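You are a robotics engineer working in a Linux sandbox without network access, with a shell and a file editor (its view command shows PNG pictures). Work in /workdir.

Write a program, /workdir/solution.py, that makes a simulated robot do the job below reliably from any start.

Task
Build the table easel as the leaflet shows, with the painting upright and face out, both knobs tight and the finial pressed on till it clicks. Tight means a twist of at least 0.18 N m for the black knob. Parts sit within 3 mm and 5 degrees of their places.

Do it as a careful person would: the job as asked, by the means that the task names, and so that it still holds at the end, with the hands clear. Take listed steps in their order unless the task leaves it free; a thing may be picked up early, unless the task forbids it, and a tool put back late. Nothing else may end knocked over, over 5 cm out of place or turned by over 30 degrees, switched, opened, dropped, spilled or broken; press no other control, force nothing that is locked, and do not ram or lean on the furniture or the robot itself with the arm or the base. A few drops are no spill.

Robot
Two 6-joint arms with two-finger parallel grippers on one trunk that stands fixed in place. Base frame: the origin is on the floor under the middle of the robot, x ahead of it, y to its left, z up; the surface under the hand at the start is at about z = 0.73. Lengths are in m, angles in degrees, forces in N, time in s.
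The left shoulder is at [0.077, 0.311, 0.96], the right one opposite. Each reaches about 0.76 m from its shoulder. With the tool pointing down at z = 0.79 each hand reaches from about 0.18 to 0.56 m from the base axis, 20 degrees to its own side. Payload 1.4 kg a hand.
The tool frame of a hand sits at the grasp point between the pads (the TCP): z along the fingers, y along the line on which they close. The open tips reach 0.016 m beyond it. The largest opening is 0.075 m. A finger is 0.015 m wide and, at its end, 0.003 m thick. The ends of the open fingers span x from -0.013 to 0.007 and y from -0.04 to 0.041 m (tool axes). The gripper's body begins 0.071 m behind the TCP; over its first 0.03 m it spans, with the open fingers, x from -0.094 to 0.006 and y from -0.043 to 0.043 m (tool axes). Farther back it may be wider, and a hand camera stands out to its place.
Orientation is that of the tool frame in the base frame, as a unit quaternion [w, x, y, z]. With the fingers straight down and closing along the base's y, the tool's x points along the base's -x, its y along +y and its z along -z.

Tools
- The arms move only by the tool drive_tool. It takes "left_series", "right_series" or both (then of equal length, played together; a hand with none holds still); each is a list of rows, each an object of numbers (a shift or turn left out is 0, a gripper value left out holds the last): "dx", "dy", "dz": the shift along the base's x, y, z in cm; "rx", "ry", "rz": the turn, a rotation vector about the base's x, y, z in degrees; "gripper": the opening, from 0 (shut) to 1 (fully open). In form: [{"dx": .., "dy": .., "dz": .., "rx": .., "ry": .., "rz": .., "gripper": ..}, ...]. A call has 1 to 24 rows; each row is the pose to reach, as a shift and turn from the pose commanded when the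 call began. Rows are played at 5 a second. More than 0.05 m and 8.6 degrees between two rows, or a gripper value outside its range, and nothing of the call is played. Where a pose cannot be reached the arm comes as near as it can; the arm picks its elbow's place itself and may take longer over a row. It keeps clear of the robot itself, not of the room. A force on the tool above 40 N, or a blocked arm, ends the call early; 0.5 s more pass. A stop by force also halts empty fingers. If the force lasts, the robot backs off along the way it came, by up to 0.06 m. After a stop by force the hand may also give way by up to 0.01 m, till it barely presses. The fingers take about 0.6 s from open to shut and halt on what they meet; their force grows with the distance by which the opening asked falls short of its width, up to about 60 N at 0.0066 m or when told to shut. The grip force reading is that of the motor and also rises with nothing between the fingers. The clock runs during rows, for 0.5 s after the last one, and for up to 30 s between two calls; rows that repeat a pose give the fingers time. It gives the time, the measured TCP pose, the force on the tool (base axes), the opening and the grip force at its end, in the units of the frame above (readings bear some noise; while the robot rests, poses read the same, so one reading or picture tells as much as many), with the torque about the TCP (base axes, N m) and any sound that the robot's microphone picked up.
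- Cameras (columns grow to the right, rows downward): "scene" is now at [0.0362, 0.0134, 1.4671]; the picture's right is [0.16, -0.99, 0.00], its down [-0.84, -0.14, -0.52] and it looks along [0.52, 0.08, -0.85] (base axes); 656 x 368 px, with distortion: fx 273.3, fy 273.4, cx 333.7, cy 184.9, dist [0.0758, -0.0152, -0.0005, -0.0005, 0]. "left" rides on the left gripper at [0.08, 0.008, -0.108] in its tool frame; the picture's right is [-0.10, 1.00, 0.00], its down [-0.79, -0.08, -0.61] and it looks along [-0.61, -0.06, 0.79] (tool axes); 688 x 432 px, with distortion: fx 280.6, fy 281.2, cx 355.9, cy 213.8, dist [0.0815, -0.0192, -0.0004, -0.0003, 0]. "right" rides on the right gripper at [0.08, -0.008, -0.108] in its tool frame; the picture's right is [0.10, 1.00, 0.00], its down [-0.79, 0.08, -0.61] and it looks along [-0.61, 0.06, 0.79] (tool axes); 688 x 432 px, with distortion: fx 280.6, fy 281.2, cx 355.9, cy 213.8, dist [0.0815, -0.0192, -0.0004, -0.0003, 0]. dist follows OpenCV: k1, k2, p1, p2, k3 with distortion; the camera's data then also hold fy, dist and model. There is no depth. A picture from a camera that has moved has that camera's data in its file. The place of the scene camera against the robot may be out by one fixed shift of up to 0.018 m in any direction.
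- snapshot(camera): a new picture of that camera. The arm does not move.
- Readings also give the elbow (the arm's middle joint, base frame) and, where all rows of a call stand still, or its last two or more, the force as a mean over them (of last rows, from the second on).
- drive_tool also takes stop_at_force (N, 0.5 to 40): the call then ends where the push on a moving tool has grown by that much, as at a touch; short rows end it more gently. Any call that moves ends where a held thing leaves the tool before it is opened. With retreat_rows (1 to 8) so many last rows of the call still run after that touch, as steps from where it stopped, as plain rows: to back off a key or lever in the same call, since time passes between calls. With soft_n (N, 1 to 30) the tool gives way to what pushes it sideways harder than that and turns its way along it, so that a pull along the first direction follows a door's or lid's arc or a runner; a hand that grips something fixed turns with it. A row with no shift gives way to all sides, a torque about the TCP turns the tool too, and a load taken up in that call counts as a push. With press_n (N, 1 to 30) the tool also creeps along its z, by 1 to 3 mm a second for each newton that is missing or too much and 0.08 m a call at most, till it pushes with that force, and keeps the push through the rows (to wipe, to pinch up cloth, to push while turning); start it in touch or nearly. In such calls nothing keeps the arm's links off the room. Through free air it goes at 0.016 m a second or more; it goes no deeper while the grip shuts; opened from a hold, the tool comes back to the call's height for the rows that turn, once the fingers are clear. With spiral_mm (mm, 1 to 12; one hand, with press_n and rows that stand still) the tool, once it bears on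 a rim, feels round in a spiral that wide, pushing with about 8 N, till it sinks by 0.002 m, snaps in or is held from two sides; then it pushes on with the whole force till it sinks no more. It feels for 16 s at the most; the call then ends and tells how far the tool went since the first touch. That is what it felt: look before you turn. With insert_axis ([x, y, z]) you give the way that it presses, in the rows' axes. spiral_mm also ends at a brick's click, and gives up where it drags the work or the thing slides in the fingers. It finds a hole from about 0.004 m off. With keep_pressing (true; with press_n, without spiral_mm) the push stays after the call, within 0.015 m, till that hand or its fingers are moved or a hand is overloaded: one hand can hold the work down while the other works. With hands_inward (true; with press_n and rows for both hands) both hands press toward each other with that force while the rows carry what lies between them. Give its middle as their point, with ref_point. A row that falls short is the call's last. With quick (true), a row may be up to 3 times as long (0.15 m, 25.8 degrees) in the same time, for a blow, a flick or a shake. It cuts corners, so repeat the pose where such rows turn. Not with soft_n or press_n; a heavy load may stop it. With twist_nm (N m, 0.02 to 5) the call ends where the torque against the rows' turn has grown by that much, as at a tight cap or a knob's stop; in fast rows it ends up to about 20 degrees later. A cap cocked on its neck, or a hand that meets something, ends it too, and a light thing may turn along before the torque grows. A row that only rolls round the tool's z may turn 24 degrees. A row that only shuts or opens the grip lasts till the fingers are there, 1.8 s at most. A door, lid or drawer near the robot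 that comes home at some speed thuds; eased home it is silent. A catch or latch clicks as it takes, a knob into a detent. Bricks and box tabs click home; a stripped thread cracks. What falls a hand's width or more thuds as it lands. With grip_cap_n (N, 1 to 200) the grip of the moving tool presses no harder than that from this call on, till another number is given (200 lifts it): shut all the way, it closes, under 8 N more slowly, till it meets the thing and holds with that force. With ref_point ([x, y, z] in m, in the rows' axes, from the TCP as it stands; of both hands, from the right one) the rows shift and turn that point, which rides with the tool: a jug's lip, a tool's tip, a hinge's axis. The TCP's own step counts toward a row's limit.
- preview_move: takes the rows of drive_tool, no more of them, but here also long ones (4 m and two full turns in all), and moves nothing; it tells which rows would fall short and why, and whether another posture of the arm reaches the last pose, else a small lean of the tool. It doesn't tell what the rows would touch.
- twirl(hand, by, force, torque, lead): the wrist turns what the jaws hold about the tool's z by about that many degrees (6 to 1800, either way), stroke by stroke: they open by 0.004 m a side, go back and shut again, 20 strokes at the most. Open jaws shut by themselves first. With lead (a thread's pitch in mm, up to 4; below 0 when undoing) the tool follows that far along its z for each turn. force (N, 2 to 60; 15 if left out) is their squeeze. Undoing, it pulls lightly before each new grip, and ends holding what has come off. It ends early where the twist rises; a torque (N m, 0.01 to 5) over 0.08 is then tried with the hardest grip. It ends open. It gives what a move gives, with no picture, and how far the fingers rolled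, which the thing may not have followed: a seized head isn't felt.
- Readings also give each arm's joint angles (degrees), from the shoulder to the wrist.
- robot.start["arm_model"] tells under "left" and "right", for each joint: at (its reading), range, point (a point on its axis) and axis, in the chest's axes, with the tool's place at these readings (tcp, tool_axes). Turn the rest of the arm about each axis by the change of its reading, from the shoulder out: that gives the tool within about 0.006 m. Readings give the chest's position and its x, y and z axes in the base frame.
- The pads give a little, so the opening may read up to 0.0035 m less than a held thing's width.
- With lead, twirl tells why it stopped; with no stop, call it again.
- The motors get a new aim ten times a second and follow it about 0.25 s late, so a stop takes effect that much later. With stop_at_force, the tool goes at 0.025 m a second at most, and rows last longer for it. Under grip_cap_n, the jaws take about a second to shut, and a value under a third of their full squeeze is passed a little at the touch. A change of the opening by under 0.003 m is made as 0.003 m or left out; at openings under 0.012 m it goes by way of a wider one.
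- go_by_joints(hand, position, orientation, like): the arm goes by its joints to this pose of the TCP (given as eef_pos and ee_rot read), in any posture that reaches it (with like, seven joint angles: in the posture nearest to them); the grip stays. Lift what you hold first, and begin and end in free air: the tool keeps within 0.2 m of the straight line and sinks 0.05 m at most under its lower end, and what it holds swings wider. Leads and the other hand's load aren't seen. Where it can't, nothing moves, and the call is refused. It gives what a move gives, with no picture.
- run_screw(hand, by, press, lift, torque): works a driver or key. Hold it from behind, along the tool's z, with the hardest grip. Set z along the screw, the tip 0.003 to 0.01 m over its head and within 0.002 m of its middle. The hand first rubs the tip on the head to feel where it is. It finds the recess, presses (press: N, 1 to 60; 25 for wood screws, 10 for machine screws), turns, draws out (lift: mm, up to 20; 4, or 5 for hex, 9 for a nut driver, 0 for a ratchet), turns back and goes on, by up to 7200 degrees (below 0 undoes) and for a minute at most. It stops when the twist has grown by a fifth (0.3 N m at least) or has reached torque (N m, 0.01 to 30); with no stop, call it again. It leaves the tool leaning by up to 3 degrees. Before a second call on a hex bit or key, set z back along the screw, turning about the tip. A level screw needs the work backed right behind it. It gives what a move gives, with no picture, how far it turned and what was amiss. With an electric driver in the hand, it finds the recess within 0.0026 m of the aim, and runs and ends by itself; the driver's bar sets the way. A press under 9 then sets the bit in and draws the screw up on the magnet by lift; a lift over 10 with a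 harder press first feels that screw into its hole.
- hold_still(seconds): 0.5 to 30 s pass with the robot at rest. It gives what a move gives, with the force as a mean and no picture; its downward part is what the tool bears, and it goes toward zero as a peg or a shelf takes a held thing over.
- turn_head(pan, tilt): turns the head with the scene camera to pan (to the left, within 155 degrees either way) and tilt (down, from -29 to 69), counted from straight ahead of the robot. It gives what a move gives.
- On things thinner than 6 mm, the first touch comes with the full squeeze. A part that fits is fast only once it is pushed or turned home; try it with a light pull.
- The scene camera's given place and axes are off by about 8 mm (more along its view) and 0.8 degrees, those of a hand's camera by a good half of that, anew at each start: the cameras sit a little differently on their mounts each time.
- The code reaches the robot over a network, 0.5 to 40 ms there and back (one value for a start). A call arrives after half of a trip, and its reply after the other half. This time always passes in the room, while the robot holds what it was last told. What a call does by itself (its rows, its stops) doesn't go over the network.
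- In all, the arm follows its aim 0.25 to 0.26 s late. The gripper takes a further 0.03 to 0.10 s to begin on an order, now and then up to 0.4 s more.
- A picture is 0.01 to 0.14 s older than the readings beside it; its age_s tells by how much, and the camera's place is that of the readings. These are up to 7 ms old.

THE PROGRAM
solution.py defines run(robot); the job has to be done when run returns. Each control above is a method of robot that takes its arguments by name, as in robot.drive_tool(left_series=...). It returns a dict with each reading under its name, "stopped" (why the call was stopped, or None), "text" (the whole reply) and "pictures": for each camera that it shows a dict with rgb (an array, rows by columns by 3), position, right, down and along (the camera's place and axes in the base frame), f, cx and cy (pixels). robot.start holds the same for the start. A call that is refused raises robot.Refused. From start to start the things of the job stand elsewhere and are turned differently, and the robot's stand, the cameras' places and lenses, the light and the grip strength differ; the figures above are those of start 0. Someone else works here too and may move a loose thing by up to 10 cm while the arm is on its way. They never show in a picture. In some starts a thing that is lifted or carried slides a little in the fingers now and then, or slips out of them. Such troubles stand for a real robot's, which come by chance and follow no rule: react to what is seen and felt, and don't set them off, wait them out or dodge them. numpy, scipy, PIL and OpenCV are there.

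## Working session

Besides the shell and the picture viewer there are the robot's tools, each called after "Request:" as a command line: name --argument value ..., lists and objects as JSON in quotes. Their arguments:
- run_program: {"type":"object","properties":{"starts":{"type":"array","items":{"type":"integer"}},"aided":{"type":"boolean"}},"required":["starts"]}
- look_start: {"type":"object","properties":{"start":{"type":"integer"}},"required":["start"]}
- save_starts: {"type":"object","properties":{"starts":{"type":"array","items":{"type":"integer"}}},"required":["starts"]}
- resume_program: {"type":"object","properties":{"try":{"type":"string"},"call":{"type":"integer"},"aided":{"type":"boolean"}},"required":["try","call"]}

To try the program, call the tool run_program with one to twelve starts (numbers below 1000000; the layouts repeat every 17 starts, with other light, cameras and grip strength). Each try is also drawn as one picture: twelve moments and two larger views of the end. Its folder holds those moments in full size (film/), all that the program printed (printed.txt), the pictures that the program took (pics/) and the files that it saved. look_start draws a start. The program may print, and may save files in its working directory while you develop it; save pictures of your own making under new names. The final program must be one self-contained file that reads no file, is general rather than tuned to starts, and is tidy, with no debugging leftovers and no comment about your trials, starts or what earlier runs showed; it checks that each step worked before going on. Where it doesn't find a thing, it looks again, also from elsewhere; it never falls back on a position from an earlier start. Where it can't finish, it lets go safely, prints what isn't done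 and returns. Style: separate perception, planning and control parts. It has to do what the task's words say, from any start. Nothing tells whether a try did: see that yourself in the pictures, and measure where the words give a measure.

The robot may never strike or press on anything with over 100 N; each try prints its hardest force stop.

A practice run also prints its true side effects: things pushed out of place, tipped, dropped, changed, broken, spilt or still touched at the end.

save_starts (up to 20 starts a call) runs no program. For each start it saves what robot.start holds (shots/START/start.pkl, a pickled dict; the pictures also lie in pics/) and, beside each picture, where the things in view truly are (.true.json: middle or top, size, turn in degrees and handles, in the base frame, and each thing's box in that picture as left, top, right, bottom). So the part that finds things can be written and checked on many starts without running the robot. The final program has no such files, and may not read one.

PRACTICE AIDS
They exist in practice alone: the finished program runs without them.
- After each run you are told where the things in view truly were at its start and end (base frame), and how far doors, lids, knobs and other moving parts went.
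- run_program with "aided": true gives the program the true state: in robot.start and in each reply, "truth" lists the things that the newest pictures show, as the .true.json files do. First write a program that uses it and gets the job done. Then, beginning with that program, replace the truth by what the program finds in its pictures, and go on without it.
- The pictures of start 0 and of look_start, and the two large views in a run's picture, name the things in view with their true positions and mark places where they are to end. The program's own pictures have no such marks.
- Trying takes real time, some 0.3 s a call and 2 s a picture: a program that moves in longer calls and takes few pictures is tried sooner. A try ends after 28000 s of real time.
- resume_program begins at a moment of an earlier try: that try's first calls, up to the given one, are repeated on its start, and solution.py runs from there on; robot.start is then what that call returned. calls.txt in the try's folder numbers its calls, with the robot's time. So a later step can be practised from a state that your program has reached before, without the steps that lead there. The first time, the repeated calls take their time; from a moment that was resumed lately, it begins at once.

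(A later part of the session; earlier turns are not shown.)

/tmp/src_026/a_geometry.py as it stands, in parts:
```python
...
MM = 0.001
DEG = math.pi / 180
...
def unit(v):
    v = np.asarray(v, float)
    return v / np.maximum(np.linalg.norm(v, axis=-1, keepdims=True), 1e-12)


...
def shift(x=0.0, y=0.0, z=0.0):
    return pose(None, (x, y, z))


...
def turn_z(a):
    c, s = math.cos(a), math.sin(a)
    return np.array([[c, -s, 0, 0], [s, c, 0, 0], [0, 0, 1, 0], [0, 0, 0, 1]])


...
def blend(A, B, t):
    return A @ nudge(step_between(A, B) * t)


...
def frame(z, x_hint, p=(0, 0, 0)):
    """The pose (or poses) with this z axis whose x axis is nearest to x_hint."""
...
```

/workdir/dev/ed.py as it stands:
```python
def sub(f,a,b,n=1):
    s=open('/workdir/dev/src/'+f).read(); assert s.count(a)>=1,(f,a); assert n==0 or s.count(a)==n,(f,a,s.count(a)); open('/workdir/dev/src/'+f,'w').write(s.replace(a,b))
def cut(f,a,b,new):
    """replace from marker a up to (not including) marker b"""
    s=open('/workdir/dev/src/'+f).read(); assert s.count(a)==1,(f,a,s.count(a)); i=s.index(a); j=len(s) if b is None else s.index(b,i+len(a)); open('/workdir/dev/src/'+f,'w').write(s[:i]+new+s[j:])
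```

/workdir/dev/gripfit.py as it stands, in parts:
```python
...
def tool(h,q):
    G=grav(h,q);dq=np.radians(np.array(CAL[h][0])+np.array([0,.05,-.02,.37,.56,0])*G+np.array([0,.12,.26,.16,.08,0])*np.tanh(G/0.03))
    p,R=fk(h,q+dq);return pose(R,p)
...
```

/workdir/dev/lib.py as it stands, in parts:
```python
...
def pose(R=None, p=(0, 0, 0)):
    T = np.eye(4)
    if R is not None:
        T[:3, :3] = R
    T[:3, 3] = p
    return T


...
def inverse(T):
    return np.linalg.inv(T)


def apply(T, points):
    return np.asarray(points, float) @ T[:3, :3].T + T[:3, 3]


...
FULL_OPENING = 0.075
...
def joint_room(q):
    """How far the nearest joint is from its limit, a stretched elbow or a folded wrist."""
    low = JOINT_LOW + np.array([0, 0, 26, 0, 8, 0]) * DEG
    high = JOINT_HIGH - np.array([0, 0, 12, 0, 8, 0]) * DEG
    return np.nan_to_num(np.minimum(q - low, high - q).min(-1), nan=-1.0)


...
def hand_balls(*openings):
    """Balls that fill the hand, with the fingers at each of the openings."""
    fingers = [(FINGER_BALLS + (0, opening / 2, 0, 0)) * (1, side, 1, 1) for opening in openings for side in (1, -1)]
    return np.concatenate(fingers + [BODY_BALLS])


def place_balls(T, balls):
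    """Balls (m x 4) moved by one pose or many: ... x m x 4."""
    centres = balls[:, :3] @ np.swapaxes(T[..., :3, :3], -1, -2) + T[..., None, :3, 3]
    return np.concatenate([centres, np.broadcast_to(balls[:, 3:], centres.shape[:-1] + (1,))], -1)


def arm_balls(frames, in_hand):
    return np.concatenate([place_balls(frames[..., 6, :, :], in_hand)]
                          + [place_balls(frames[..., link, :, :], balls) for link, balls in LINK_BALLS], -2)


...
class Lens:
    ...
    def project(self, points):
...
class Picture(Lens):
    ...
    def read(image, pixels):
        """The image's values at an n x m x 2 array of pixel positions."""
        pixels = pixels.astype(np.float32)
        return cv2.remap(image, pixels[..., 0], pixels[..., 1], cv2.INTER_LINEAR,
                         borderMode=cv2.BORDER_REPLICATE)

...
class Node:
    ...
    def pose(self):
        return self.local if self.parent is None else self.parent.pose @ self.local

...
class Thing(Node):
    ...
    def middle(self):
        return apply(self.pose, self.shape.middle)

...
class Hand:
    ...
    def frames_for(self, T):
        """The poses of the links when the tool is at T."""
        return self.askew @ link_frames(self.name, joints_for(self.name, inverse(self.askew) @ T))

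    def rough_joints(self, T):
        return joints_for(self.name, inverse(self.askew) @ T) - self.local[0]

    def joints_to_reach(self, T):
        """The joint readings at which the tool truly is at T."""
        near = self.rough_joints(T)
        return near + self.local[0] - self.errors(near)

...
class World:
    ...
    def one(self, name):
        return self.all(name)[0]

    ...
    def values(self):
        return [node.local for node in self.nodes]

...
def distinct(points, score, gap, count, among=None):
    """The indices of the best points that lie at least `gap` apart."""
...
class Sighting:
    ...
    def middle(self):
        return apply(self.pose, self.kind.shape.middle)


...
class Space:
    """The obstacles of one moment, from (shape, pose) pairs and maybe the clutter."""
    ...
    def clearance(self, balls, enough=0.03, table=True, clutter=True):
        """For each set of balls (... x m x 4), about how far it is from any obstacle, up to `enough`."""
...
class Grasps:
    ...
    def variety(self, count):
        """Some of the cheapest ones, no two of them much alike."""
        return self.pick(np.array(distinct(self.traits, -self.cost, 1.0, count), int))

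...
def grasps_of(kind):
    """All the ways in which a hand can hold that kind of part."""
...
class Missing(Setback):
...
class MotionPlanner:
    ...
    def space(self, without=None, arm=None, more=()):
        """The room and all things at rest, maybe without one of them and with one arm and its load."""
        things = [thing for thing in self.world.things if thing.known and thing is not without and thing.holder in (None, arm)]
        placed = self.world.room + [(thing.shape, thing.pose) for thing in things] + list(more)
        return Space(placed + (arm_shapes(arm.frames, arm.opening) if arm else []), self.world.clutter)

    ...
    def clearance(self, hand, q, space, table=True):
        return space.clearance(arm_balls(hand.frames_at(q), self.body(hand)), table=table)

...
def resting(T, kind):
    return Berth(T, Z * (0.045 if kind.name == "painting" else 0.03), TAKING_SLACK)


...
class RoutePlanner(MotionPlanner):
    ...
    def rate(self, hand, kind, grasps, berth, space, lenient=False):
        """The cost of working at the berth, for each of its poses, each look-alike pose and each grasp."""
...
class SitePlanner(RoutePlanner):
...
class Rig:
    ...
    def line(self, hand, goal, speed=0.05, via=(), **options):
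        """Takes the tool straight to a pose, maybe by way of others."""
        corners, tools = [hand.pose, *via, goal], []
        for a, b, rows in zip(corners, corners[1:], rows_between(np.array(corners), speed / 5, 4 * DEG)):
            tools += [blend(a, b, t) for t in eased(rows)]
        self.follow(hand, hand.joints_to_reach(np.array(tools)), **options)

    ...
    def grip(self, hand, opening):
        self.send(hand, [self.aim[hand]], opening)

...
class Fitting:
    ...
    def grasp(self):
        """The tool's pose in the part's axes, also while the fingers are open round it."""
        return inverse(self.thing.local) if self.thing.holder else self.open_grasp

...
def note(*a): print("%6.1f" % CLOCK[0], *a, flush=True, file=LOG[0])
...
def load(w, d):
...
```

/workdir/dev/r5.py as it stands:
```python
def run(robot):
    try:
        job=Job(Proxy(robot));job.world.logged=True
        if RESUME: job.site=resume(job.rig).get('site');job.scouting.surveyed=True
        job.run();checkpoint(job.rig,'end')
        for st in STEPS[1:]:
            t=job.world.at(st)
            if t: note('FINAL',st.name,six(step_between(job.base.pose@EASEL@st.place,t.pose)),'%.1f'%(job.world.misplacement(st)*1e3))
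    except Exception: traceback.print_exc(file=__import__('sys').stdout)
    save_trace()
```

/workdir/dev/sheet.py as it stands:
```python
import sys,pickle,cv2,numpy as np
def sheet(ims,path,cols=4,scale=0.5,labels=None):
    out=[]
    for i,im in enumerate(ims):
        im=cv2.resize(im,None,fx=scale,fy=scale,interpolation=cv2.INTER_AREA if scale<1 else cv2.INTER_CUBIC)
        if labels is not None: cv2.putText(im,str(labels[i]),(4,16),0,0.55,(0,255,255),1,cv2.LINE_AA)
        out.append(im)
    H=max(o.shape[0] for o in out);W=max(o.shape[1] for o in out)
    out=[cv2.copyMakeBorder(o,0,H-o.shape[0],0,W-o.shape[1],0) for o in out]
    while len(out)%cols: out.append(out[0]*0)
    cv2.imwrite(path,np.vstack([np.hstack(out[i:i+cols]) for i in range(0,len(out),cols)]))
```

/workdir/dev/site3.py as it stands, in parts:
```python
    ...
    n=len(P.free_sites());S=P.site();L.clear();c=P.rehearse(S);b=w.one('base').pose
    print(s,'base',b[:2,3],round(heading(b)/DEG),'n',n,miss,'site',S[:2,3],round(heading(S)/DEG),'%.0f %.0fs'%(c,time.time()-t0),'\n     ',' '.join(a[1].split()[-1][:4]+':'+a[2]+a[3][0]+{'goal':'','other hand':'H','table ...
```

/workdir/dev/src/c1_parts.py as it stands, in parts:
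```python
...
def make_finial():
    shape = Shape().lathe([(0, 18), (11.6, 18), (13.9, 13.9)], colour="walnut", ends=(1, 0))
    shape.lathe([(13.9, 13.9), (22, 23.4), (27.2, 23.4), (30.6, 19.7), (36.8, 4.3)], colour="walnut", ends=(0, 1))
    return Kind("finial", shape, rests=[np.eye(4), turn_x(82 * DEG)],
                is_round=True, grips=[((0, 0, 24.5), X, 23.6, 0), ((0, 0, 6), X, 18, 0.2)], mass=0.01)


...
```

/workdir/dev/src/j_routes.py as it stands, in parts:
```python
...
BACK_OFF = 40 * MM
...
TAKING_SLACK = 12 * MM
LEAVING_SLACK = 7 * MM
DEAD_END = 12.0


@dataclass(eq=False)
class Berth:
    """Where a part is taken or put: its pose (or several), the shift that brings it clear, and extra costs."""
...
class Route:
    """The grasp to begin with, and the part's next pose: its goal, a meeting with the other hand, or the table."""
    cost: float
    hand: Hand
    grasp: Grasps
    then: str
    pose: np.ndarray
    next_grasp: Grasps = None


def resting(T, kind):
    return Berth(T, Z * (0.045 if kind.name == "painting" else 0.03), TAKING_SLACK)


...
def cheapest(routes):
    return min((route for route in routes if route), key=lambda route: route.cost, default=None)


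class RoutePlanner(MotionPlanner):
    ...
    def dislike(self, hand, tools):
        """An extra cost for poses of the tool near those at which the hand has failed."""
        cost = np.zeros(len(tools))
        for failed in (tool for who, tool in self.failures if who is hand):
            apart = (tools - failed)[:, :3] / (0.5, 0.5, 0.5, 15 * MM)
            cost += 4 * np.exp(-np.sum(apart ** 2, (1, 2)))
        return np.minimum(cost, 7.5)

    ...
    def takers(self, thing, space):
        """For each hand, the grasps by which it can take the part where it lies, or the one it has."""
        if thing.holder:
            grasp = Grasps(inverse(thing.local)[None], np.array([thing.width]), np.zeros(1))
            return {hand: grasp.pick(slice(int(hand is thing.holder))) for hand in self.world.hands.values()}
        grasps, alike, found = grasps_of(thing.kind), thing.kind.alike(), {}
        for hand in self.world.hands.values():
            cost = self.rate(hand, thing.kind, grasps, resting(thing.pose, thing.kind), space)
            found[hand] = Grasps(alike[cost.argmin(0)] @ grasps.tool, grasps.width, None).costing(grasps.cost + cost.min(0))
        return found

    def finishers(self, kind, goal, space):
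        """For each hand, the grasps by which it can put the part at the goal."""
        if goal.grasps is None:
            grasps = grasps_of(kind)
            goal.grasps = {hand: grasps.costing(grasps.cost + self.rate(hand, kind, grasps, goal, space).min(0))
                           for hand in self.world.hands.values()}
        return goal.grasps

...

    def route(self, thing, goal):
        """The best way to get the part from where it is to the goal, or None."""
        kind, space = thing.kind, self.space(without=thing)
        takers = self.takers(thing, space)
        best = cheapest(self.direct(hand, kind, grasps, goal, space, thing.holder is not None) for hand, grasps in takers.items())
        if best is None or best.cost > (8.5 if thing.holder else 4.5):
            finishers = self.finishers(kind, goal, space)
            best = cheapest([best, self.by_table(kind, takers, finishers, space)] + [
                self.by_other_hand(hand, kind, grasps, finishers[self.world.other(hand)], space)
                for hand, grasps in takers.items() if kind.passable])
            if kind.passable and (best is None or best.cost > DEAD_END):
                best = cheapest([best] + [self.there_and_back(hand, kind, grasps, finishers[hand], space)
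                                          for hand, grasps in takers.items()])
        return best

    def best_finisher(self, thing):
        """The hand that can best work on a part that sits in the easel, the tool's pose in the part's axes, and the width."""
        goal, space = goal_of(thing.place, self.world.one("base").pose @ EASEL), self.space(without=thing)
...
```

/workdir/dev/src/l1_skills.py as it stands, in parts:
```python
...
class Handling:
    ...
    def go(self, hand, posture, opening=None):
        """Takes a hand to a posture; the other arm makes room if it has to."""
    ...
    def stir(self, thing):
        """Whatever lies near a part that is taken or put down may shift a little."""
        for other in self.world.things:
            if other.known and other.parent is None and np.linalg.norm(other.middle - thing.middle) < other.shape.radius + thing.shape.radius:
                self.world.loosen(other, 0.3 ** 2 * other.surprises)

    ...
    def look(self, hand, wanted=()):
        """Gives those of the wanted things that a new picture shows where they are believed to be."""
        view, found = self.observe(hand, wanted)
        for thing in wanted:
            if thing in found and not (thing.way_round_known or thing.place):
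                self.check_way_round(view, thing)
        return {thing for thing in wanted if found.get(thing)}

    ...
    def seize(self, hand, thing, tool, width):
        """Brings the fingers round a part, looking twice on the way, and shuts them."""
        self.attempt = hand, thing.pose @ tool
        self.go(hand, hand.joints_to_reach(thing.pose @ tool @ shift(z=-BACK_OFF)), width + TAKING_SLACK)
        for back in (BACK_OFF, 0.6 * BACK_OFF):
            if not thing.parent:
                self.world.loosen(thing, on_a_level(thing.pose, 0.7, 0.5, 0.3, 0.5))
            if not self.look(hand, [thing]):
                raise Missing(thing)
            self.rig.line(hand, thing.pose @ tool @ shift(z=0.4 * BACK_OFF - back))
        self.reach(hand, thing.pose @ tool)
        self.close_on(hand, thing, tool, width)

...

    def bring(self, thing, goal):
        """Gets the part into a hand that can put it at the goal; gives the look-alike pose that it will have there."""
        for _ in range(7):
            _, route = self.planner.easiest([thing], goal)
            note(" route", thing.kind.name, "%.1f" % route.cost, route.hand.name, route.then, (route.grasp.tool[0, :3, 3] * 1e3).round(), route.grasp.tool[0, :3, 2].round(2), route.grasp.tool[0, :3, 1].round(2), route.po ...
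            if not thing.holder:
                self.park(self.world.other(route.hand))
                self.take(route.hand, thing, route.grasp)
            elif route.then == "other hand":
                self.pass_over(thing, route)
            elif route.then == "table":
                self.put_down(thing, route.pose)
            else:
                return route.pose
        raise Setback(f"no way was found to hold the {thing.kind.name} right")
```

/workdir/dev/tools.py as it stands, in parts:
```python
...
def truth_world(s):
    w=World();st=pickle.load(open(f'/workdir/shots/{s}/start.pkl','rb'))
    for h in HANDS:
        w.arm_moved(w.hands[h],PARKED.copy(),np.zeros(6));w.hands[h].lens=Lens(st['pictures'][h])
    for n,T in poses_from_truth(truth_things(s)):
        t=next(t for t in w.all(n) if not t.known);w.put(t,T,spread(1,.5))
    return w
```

```bash
cd /workdir/dev; python - <<'E'
from tools import *
ims=[]
for s in (5,16,8,3):
    st=pickle.load(open(f'/workdir/shots/{s}/start.pkl','rb'));P=Picture(st['pictures']['scene']);w=truth_world(s)
    t=w.one('finial' if s in(5,16) else 'ledge');c=P.project(apply(inverse(P.stated_pose),t.middle[None]))[0].astype(int)
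    im=P.rgb[max(c[1]-45,0):c[1]+45,max(c[0]-70,0):c[0]+70,::-1];im=cv2.resize(im,(630,405),interpolation=cv2.INTER_CUBIC);ims.append(im)
    sp=SitePlanner(w);space=sp.space(without=t);G=grasps_of(t.kind)
    print(s,t.kind.name,(t.pose[:3,3]*1e3).round(),t.pose[:3,2].round(2),len(G),[(x.kind.name,((x.middle-t.middle)*1e3).round()) for x in w.things if x.known and x is not t and np.linalg.norm(x.middle-t.middle)<0.07])
    for h in w.hands.values():
        a=sp.rate(h,t.kind,G,resting(t.pose,t.kind),space);b=sp.rate(h,t.kind,G,resting(t.pose,t.kind),Space([]));c=sp.rate(h,t.kind,G,resting(t.pose,t.kind),space,True)
        print('  ',h.name,np.isfinite(a).any(0).sum(),np.isfinite(b).any(0).sum(),np.isfinite(c).any(0).sum())
cv2.imwrite('/tmp/a.png',np.r_[np.concatenate(ims[:2],1),np.concatenate(ims[2:],1)])
E
```

```text
5 finial [ 578. -270.  744.] [ 0.8  -0.58  0.14] 436 []
   left 0 0 0
   right 2 64 15
16 finial [ 470. -301.  744.] [0.98 0.12 0.14] 436 [('painting', array([ 48., -24.,  44.])), ('collar', array([-3., 62., -7.]))]
   left 0 0 0
   right 0 75 0
8 ledge [621. 546. 740.] [0. 0. 1.] 4034 []
   left 0 0 0
   right 0 0 0
3 ledge [608. 653. 730.] [0. 0. 1.] 4034 []
   left 18 18 31
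   right 0 0 0
```

View /tmp/a.png

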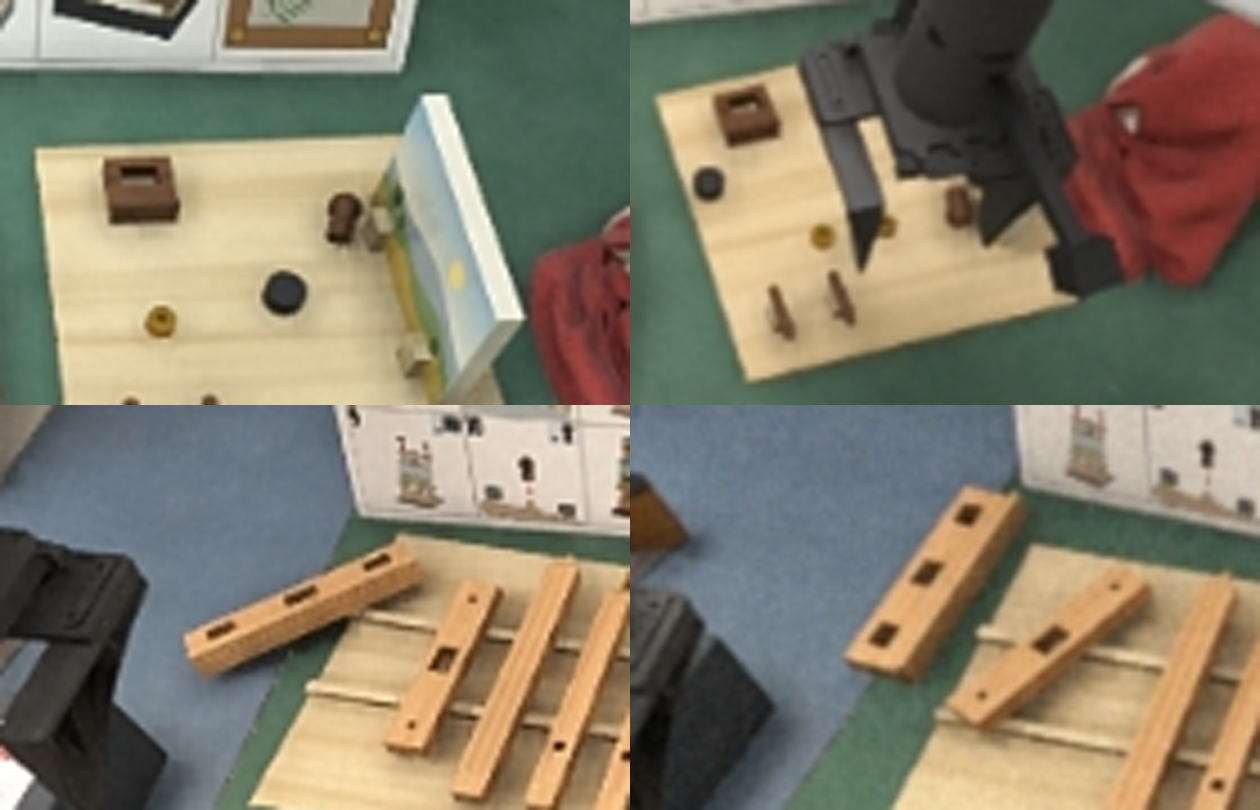

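```bash
cd /workdir/dev; grep -n -A32 "^def finger_balls\|^def hand_balls" src/c2_robot.py | head -60; grep -n "BALLS" src/c2_robot.py
```

```text
113:def finger_balls():
114-    """Balls (x, y, z, radius) that fill the finger on the +y side, with its pad at y = 0."""
115-    balls, z = [], 14.8
116-    while z > -58:
117-        x0, x1, y0, y1 = (np.interp(z, FINGER[:, 0], FINGER[:, k]) for k in range(1, 5))
118-        r = (y1 - y0) / 2
119-        for x in np.linspace(x0 + 1.2 * r, x1 - 0.9 * r, math.ceil((x1 - x0) / max(2 * r, 4.5))):
120-            balls.append((x, y0 + r, z, r))
121-        z -= max(1.5 * r, 4.0)
122-    balls += [(x, y, -61, 8) for x in (-89, -76, 0) for y in (9, 20)]
123-    return np.array(balls) * MM
124-
125-
126-FINGER_BALLS = finger_balls()
127-# The balls of the hand's body and of the links are a little too large, to keep these well clear.
128-BODY_BALLS = MM * np.add((0, 0, 0, 3),
129-    [(x, y, -78, 14) for x in np.linspace(-84, -5, 5) for y in (-31, -10, 10, 31)]
130-    + [(-84, 0, -98, 14)] + [(-44, 0, z, 29) for z in (-105, -125, -145)]
131-    + [(x, 0, -119, 8) for x in (-5, 10, 25, 40, 55, 68)] + [(85, y, -115, 15) for y in (-6, 6)])
132-LINK_BALLS = [(link, MM * np.add((0, 0, 0, 8), balls)) for link, balls in (
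133-    (4, [(0, 0, 0, 38), (-40, 0, 0, 38), (-72, 0, 0, 38)]),
134-    (3, [(0, 0, 0, 46), (-35, 0, 36, 34)]),
135-    (2, [(-58, 0, z, 36) for z in (60, 105, 150, 195)]),
136-    (1, [(0, 0, z, 48) for z in (90, 150, 210)] + [(0, 0, 264, 62)]))]
137-
138-
139:def hand_balls(*openings):
140-    """Balls that fill the hand, with the fingers at each of the openings."""
141-    fingers = [(FINGER_BALLS + (0, opening / 2, 0, 0)) * (1, side, 1, 1) for opening in openings for side in (1, -1)]
142-    return np.concatenate(fingers + [BODY_BALLS])
143-
144-
145-def place_balls(T, balls):
146-    """Balls (m x 4) moved by one pose or many: ... x m x 4."""
147-    centres = balls[:, :3] @ np.swapaxes(T[..., :3, :3], -1, -2) + T[..., None, :3, 3]
148-    return np.concatenate([centres, np.broadcast_to(balls[:, 3:], centres.shape[:-1] + (1,))], -1)
149-
150-
151-def arm_balls(frames, in_hand):
152-    return np.concatenate([place_balls(frames[..., 6, :, :], in_hand)]
153-                          + [place_balls(frames[..., link, :, :], balls) for link, balls in LINK_BALLS], -2)
154-
155-
156-def hand_shapes(tool, opening):
157-    """The (shape, pose) pairs of a hand: its two fingers, its body and its camera."""
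158-    fingers = [(FINGER_SHAPES[side], tool @ shift(y=side * opening / 2)) for side in (1, -1)]
159-    return fingers + [(HAND_SHAPE, tool), (CAMERA_SHAPE, tool)]
160-
161-
162-def arm_shapes(frames, opening):
163-    return hand_shapes(frames[6], opening) + [(shape, frames[link]) for link, shape in LINK_SHAPES]
164-
165-
166-MOUNT = Shape().block(400, 900, 700, 885, -40)
167-TRUNK = Shape().block(110, 110, 885, 1400).block(200, 200, 1380, 1560)
126:FINGER_BALLS = finger_balls()
128:BODY_BALLS = MM * np.add((0, 0, 0, 3),
132:LINK_BALLS = [(link, MM * np.add((0, 0, 0, 8), balls)) for link, balls in (
141:    fingers = [(FINGER_BALLS + (0, opening / 2, 0, 0)) * (1, side, 1, 1) for opening in openings for side in (1, -1)]
142:    return np.concatenate(fingers + [BODY_BALLS])
153:                          + [place_balls(frames[..., link, :, :], balls) for link, balls in LINK_BALLS], -2)
```

```bash
cd /workdir/dev; python - <<'E'
from ed import *
f='j_routes.py'
sub('c1_parts.py','''((0, 0, 6), X, 18, 0.2)], mass=0.01)''','''((0, 0, 6), X, 18, 0.2)], mass=0.01, steady=2)''')
sub(f,'''DEAD_END = 12.0
''','''DEAD_END = 12.0
SHOVE = 45 * MM
FINGERTIP = shift(z=15 * MM)
''')
sub(f,'''    """The grasp to begin with, and the part's next pose: its goal, a meeting with the other hand, or the table."""
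''','''    """The grasp to begin with, and the part's next pose: its goal, a meeting with the other hand, or the table.

    For a shove, there is no grasp, and the poses are those between which the tool goes.
    """
''')
sub(f,'''def resting(T, kind):
    return Berth(T, Z * (0.045 if kind.name == "painting" else 0.03), TAKING_SLACK)
''','''def resting(T, kind, slack=TAKING_SLACK):
    return Berth(T, Z * (0.045 if kind.name == "painting" else 0.03), slack)


def shoved(thing, point, way):
    """The poses through which a part goes, roughly, when a point of it is pushed along the table."""
    poses = [thing.pose]
    for k in range(4):
        here = point + k * way / 4
        arm = (here - apply(poses[-1], thing.shape.middle)) * (1, 1, 0)
        angle = np.cross(arm, way / 4)[2] / (arm @ arm + thing.shape.radius ** 2 / 4)
        poses.append(shift(*here + way / 4) @ turn_z(angle) @ shift(*-here) @ poses[-1])
    return np.array(poses)
''')
sub(f,'''            cost = self.rate(hand, thing.kind, grasps, resting(thing.pose, thing.kind), space)
''','''            cost = self.rate(hand, thing.kind, grasps, resting(thing.pose, thing.kind), space)
            if np.isfinite(cost).sum() < 40:
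                cost = np.minimum(cost, 1.5 + self.rate(hand, thing.kind, grasps, resting(thing.pose, thing.kind, LEAVING_SLACK), space))
''')
sub(f,'''    def finishers(self, kind, goal, space):
''','''    def opening_round(self, hand, thing, tool, width):
        """How wide to open the fingers for a grasp: less where there is little room."""
        balls = arm_balls(hand.frames_for(thing.pose @ tool), hand_balls(width + TAKING_SLACK))
        return width + (LEAVING_SLACK if self.space(without=thing).clearance(balls) < 0.3 * MM else TAKING_SLACK)

    def finishers(self, kind, goal, space):
''')
sub(f,'''    def route(self, thing, goal):
''','''    def pushes(self, hand, thing, space, count=4000):
        """Pairs of the tool's poses between which the shut fingertips can push at a side of the part."""
        points, normals = apply(thing.pose, thing.shape.skin), thing.shape.skin_normal @ thing.pose[:3, :3].T
        low, high = points[:, 2].min(), points[:, 2].max()
        sides = np.flatnonzero((np.abs(normals[:, 2]) < 0.5) & (points[:, 2] < min(high - 4 * MM, low + 18 * MM)))
        spot = self.random.choice(sides, count)
        ways = -unit(normals[spot] * (1, 1, 0))
        down = np.c_[self.random.normal(size=(count, 2)) * 0.7, -np.ones(count)]
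        starts = frame(down, self.random.normal(size=(count, 3)), points[spot] - 12 * MM * ways) @ inverse(FINGERTIP)
        tools = np.repeat(starts[:, None], 6, 1)
        tools[..., :3, 3] += np.linspace(0, SHOVE + 8 * MM, 6)[:, None] * ways[:, None]
        tools = np.concatenate([shift(z=0.03) @ tools[:, [0, -1]], tools], 1)
        tools = tools[joint_room(hand.rough_joints(tools)).min(1) > 4 * DEG][:400]
        balls = arm_balls(hand.frames_for(tools), hand_balls(0.0))
        gap = np.minimum(space.clearance(balls, 0.01).min(1), Space([(thing.shape, thing.pose)]).clearance(balls[:, [0, 2]], 0.01).min(1))
        return tools[gap > 2.5 * MM][:, [2, -1]]

    def by_shove(self, thing, space):
        """The best way to push a part that no hand can take toward a place where one can."""
        routes, grasps = [], grasps_of(thing.kind).variety(300)
        for hand in self.world.hands.values():
            pushes = self.pushes(hand, thing, space)
            tips = (pushes @ FINGERTIP)[..., :3, 3]
            for k in distinct(tips.reshape(-1, 6), -self.dislike(hand, pushes[:, 0]), 10 * MM, 25):
                way = unit(tips[k, 1] - tips[k, 0])
                poses = shoved(thing, tips[k, 0] + 12 * MM * way, SHOVE * way)
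                gaps = space.clearance(place_balls(shift(z=2 * MM) @ poses, thing.kind.balls), table=False)
                if gaps.min() > min(gaps[0], 0) - 1.5 * MM:
                    cost = self.rate(hand, thing.kind, grasps, resting(poses[-1], thing.kind), space)
                    far = np.linalg.norm(apply(poses[-1], thing.shape.middle) - hand.shoulder.pose[:3, 3])
                    routes.append(Route(2 * DEAD_END + 10 * far - math.log(1 + np.isfinite(cost).sum()), hand, None, "shove", pushes[k]))
        return cheapest(routes)

    def route(self, thing, goal):
''')
sub(f,'''                                          for hand, grasps in takers.items()])
        return best
''','''                                          for hand, grasps in takers.items()])
            if best is None and not thing.holder and any(map(len, finishers.values())):
                best = self.by_shove(thing, space)
        return best
''')
f='l1_skills.py'
sub(f,'''shift(z=-BACK_OFF)), width + TAKING_SLACK)
''','''shift(z=-BACK_OFF)), self.planner.opening_round(hand, thing, tool, width))
''')
sub(f,'''    def bring(self, thing, goal):
''','''    def shove(self, hand, thing, start, end):
        """Pushes a part aside with the shut fingertips; afterward it has to be found anew."""
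        self.attempt = hand, start
        self.go(hand, hand.joints_to_reach(shift(z=0.03) @ start), 0.0)
        self.look(hand)
        self.rig.line(hand, start, 0.04)
        self.rig.line(hand, end, 0.03, free=False)
        self.rig.line(hand, shift(z=0.03) @ blend(start, end, 0.85), via=[blend(start, end, 0.85)], free=False)
        self.rig.grip(hand, FULL_OPENING / 2)
        self.stir(thing)
        self.attempt = None
        raise Missing(thing, "had to be pushed within reach")

    def bring(self, thing, goal):
''')
sub(f,'''            note(" route", thing.kind.name, "%.1f" % route.cost, route.hand.name, route.then, (route.grasp.tool[0, :3, 3] * 1e3).round(), route.grasp.tool[0, :3, 2].round(2), route.grasp.tool[0, :3, 1].round(2), route.pose[:3, 3].round(3))  # DEV
            if not thing.holder:
''','''            note(" route", thing.kind.name, "%.1f" % route.cost, route.hand.name, route.then, *([(route.grasp.tool[0, :3, 3] * 1e3).round(), route.grasp.tool[0, :3, 2].round(2), route.grasp.tool[0, :3, 1].round(2)] if route.grasp else []), route.pose[..., :3, 3].round(3).tolist())  # DEV
            if route.then == "shove":
                self.shove(route.hand, thing, *route.pose)
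            elif not thing.holder:
''')
s=open('site3.py').read().replace("'table':'T'}","'table':'T','shove':'S'}");open('site3.py','w').write(s)
E
python build.py r5.py; grep -n -A14 "^def frame" src/a_geometry.py; timeout 500 python site3.py 5 8 > /tmp/o1.txt 2>&1 & timeout 500 python site3.py 16 3 > /tmp/o2.txt 2>&1; wait; cat /tmp/o1.txt /tmp/o2.txt | cut -c1-260
```

```text
3610 lines
106:def frame(z, x_hint, p=(0, 0, 0)):
107-    """The pose (or poses) with this z axis whose x axis is nearest to x_hint."""
108-    z = unit(z)
109-    y = unit(np.cross(z, x_hint))
110-    T = np.zeros(y.shape[:-1] + (4, 4)) + np.eye(4)
111-    T[..., :3, 0], T[..., :3, 1], T[..., :3, 2], T[..., :3, 3] = np.cross(y, z), y, z, p
112-    return T
113-
114-
115-def angle_between(a, b):
116-    return math.acos(min(1.0, max(-1.0, float(unit(a) @ unit(b)))))
117-
118-
119-def heading(T):
120-    return math.atan2(T[1, 0], T[0, 0])
5 base [0.5  0.07] -80 n 430 [] site [0.44 0.06] -168 55 74s 
      base:2.1lT mast:0.8l upri:0.8l upri:0.8l peg:3.0l peg:3.1l ledg:9.2lH pain:0.8r hold:6.0rH rail:1.0l coll:2.6r coll:2.7l knob:3.6r knob:3.2r fini:15.4rT
8 base [0.45 0.08] -86 n 397 [] site [0.42 0.06] -168 61 35s 
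      base:0.4r mast:1.3l upri:1.0l upri:1.1l peg:2.7l peg:2.7l ledg:30.3lS pain:0.7r hold:5.9rH rail:1.0l coll:2.6r coll:2.6l knob:3.5r knob:3.2r fini:1.9r
16 base [0.47 0.08] -100 n 617 ['knob'] site [0.38 0.03] 180 64 65s 
      base:0.3r mast:0.9l upri:1.0l upri:0.9l peg:2.9l peg:3.1l ledg:8.8lH pain:0.8r hold:5.6rH rail:0.8l coll:2.6r coll:2.6r knob:3.2r knob:3.0r fini:27.7rS
3 base [0.41 0.16] 179 n 177 [] site [0.32 0.15] -156 54 55s 
      base:0.1l mast:3.8lH upri:1.0l upri:3.9lH peg:2.7l peg:3.9l ledg:15.7lT pain:0.8r hold:5.0rH rail:1.9l coll:2.5l coll:2.5r knob:3.6r knob:3.2r fini:2.9r
```

Request:
run_program --starts '[22,25,33,20]'

```text
start 22: the program ran to its end; ended at 1917 s after 927 calls; force stops 0; side effects: none; picture: runs/027_start22/film.png
truly, at the start (base frame, m): easel base middle [0.504, 0.07, 0.756], turned -80.0 degrees; easel upright middle [0.538, 0.233, 0.752], turned -90.0 degrees; stop peg middle [0.418, -0.125, 0.749], turned -86.0 degrees; brass collar middle [0.507, -0.149, 0.74], turned 88.0 degrees; easel upright middle [0.538, 0.287, 0.752], turned -90.0 degrees; stop peg middle [0.421, -0.175, 0.749], turned -86.0 degrees; brass collar middle [0.375, -0.22, 0.739], turned 72.0 degrees; easel mast middle [0.539, 0.343, 0.752], turned -90.0 degrees; easel ledge middle [0.515, 0.529, 0.751], turned -157.0 degrees; top rail middle [0.544, 0.421, 0.751], turned 178.0 degrees; landscape painting middle [0.53, -0.318, 0.791], turned -176.0 degrees; canvas holder middle [0.616, -0.142, 0.746], turned 94.0 degrees; black knob middle [0.529, -0.233, 0.744], turned -28.0 degrees; black knob middle [0.402, -0.357, 0.744], turned 174.0 degrees; walnut finial middle [0.593, -0.281, 0.747], turned -126.0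 degrees; shipping label middle [0.383, 0.661, 0.805], turned -90.0 degrees
truly, at the end (base frame, m): easel base middle [0.426, 0.065, 0.756], turned -169.0 degrees; easel upright middle [0.367, 0.027, 0.869], turned -168.0 degrees; stop peg middle [0.494, 0.059, 0.797], turned -170.0 degrees; brass collar middle [0.5, 0.033, 0.979], turned 152.0 degrees; easel upright middle [0.495, 0.053, 0.869], turned -169.0 degrees; easel mast middle [0.431, 0.04, 0.87], turned -169.0 degrees; easel ledge middle [0.428, 0.058, 0.815], turned -169.0 degrees; top rail middle [0.435, 0.022, 0.968], turned -168.0 degrees; landscape painting middle [0.429, 0.056, 0.874], turned 12.0 degrees; canvas holder middle [0.432, 0.036, 0.931], turned -169.0 degrees; black knob middle [0.372, 0.005, 0.992], turned 100.0 degrees; black knob middle [0.5, 0.031, 0.992], turned -67.0 degrees; walnut finial middle [0.436, 0.016, 1.001], turned -155.0 degrees; shipping label middle [0.383, 0.661, 0.805], turned -90.0 degrees; red team shirt middle [0.516, -0.489, 0.765], its own corners (two of the hem, then the upper outer ends) [[0.436, -0.483, 0.732], [0.515, -0.463, 0.731], [0.534, -0.587, 0.731], [0.456, -0.416, 0.733]], the middle of its top edge [0.608, -0.541, 0.732], 18% lying open; label feeder middle [0.409, 0.661, 0.767], turned -90.0 degrees
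painting: the painting slipped out of the fingers
painting: the painting is another way round than it seemed
painting: the painting is another way round than it seemed
painting: the painting is another way round than it seemed
painting: the painting is another way round than it seemed
painting: the painting is another way round than it seemed
painting: the painting is not at its place
right peg: no hand can reach the right peg
right peg: no hand can reach the right peg
right peg: no hand can reach the right peg
right peg: no hand can reach the right peg
right peg: no hand can reach the right peg
right peg: no hand can reach the right peg
right peg: no hand can reach the right peg
Not done: right peg

start 25: the program ran to its end; ended at 809 s after 392 calls; force stops 0; side effects: none; picture: runs/027_start25/film.png
truly, at the start (base frame, m): easel base middle [0.454, 0.078, 0.756], turned -86.0 degrees; easel upright middle [0.551, 0.234, 0.752], turned -95.0 degrees; stop peg middle [0.429, -0.101, 0.749], turned -93.0 degrees; brass collar middle [0.546, -0.258, 0.74], turned -66.0 degrees; easel upright middle [0.556, 0.288, 0.752], turned -95.0 degrees; stop peg middle [0.426, -0.15, 0.749], turned -93.0 degrees; brass collar middle [0.4, -0.275, 0.74], turned 33.0 degrees; easel mast middle [0.562, 0.343, 0.752], turned -95.0 degrees; easel ledge middle [0.615, 0.541, 0.75], turned -51.0 degrees; top rail middle [0.561, 0.407, 0.751], turned -5.0 degrees; landscape painting middle [0.519, -0.305, 0.791], turned 177.0 degrees; canvas holder middle [0.624, -0.14, 0.746], turned 87.0 degrees; black knob middle [0.467, -0.256, 0.744], turned 7.0 degrees; black knob middle [0.406, -0.19, 0.744], turned 98.0 degrees; walnut finial middle [0.4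, -0.324, 0.747], turned -121.0 degrees; shipping label middle [0.383, 0.661, 0.805], turned -90.0 degrees
truly, at the end (base frame, m): easel base middle [0.398, 0.063, 0.756], turned -168.0 degrees; easel upright middle [0.468, 0.052, 0.869], turned -168.0 degrees; stop peg middle [0.465, 0.065, 0.799], turned -169.0 degrees; brass collar middle [0.546, -0.258, 0.74], turned -66.0 degrees; easel upright middle [0.34, 0.024, 0.869], turned -168.0 degrees; stop peg middle [0.336, 0.038, 0.799], turned -162.0 degrees; brass collar middle [0.4, -0.275, 0.74], turned 33.0 degrees; easel mast middle [0.403, 0.038, 0.87], turned -168.0 degrees; easel ledge middle [0.669, 0.628, 0.74], turned -39.0 degrees; top rail middle [0.562, 0.407, 0.751], turned -5.0 degrees; landscape painting middle [0.519, -0.305, 0.791], turned 177.0 degrees; canvas holder middle [0.624, -0.139, 0.746], turned 87.0 degrees; black knob middle [0.467, -0.256, 0.744], turned 7.0 degrees; black knob middle [0.406, -0.189, 0.744], turned 98.0 degrees; walnut finial middle [0.404, -0.327, 0.747], turned -52.0 degrees; shipping label middle [0.383, 0.661, 0.805], turned -90.0 degrees
ledge: the left arm did not get where it was sent
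ledge: the ledge is not where it was
ledge: the ledge had to be pushed within reach
ledge: the ledge had to be pushed within reach
ledge: the ledge had to be pushed within reach
ledge: the ledge had to be pushed within reach
ledge: no hand can reach the ledge
Giving up: no hand can reach the ledge
Not done: ledge, painting, holder, rail, left collar, right collar, left knob, right knob, finial

start 33: the program ran to its end; ended at 1782 s after 833 calls; force stops 0; side effects: none; picture: runs/027_start33/film.png
truly, at the start (base frame, m): easel base middle [0.475, 0.082, 0.756], turned -100.0 degrees; easel upright middle [0.522, 0.249, 0.752], turned -91.0 degrees; stop peg middle [0.413, -0.137, 0.749], turned -83.0 degrees; brass collar middle [0.482, -0.185, 0.74], turned 146.0 degrees; easel upright middle [0.523, 0.303, 0.752], turned -91.0 degrees; stop peg middle [0.419, -0.186, 0.749], turned -83.0 degrees; brass collar middle [0.485, -0.237, 0.74], turned -115.0 degrees; easel mast middle [0.526, 0.359, 0.752], turned -91.0 degrees; easel ledge middle [0.553, 0.525, 0.754], turned 16.0 degrees; top rail middle [0.521, 0.423, 0.751], turned -1.0 degrees; landscape painting middle [0.536, -0.323, 0.791], turned -173.0 degrees; canvas holder middle [0.612, -0.143, 0.746], turned 97.0 degrees; black knob middle [0.546, -0.099, 0.744], turned 6.0 degrees; walnut finial middle [0.488, -0.299, 0.747], turned -83.0 degrees; shipping label middle [0.383, 0.661, 0.805], turned -90.0 degrees; label feeder middle [0.409, 0.661, 0.767], turned -90.0 degrees
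truly, at the end (base frame, m): easel base middle [0.405, 0.033, 0.756], turned -168.0 degrees; easel upright middle [0.474, 0.022, 0.869], turned -169.0 degrees; stop peg middle [0.472, 0.033, 0.798], turned -167.0 degrees; brass collar middle [0.479, 0.002, 0.979], turned 120.0 degrees; easel upright middle [0.345, -0.004, 0.869], turned -169.0 degrees; brass collar middle [0.35, -0.024, 0.98], turned -30.0 degrees; easel mast middle [0.41, 0.008, 0.87], turned -168.0 degrees; easel ledge middle [0.406, 0.026, 0.815], turned -168.0 degrees; top rail middle [0.414, -0.01, 0.968], turned 12.0 degrees; landscape painting middle [0.406, 0.024, 0.874], turned -168.0 degrees; canvas holder middle [0.411, 0.005, 0.93], turned -168.0 degrees; black knob middle [0.35, -0.026, 0.992], turned -67.0 degrees; black knob middle [0.479, 0.0, 0.992], turned 84.0 degrees; walnut finial middle [0.415, -0.016, 1.001], turned 139.0 degrees; shipping label middle [0.383, 0.661, 0.805], turned -90.0 degrees; red team shirt middle [0.516, -0.489, 0.765], its own corners (two of the hem, then the upper outer ends) [[0.436, -0.483, 0.732], [0.515, -0.463, 0.731], [0.534, -0.587, 0.731], [0.456, -0.416, 0.733]], the middle of its top edge [0.608, -0.541, 0.732], 18% lying open
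finial: the finial had to be pushed within reach
The easel is built.

start 20: the program ran to its end; ended at 1800 s after 868 calls; force stops 0; side effects: none; picture: runs/027_start20/film.png
truly, at the start (base frame, m): easel base middle [0.412, 0.157, 0.756], turned 179.0 degrees; easel upright middle [0.549, 0.309, 0.752], turned -86.0 degrees; stop peg middle [0.443, 0.003, 0.749], turned -94.0 degrees; brass collar middle [0.496, -0.089, 0.74], turned 161.0 degrees; easel upright middle [0.545, 0.363, 0.752], turned -86.0 degrees; stop peg middle [0.439, -0.047, 0.749], turned -94.0 degrees; brass collar middle [0.515, -0.158, 0.74], turned -119.0 degrees; easel mast middle [0.541, 0.419, 0.752], turned -86.0 degrees; easel ledge middle [0.608, 0.645, 0.74], turned 0.0 degrees; top rail middle [0.563, 0.525, 0.751], turned 159.0 degrees; landscape painting middle [0.53, -0.203, 0.791], turned 176.0 degrees; canvas holder middle [0.637, -0.039, 0.746], turned 86.0 degrees; black knob middle [0.588, 0.02, 0.744], turned -49.0 degrees; black knob middle [0.602, -0.116, 0.744], turned -71.0 degrees; walnut finial middle [0.427, -0.244, 0.743], turned -26.0 degrees; shipping label middle [0.383, 0.761, 0.805], turned -90.0 degrees
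truly, at the end (base frame, m): easel base middle [0.283, 0.12, 0.756], turned -179.0 degrees; easel upright middle [0.349, 0.096, 0.869], turned 1.0 degrees; easel upright middle [0.218, 0.095, 0.869], turned 1.0 degrees; easel mast middle [0.283, 0.095, 0.87], turned -179.0 degrees; easel ledge middle [0.283, 0.113, 0.815], turned -179.0 degrees; top rail middle [0.283, 0.077, 0.968], turned -179.0 degrees; landscape painting middle [0.283, 0.111, 0.874], turned -179.0 degrees; canvas holder middle [0.283, 0.091, 0.93], turned -179.0 degrees; black knob middle [0.218, 0.072, 0.992], turned 59.0 degrees; black knob middle [0.349, 0.074, 0.992], turned 33.0 degrees; walnut finial middle [0.283, 0.07, 1.001], turned 105.0 degrees; red team shirt middle [0.516, -0.389, 0.765], its own corners (two of the hem, then the upper outer ends) [[0.436, -0.383, 0.732], [0.515, -0.363, 0.731], [0.534, -0.487, 0.731], [0.456, -0.316, 0.733]], the middle of its top edge [0.608, -0.441, 0.732], 18% lying open; ribbed parts board middle [0.534, 0.436, 0.737], turned -86.0 degrees; shipping label middle [0.383, 0.761, 0.805], turned -90.0 degrees; label feeder middle [0.409, 0.761, 0.767], turned -90.0 degrees
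left collar: the left collar does not go in
right knob: the left arm was stopped: out of reach, approached as far as the arm can: row 5 (row 5: the arm would meet the robot's body; short by 0.003 m and 4.0 degrees)
right knob: the left arm was stopped: out of reach, approached as far as the arm can: row 11 (row 11: the arm would meet the robot's body; short by 0.018 m and 5.0 degrees)
right peg: no hand can reach the right peg
right peg: no hand can reach the right peg
right peg: no hand can reach the right peg
right peg: no hand can reach the right peg
right peg: no hand can reach the right peg
right peg: no hand can reach the right peg
right peg: no hand can reach the right peg
Not done: right peg
```

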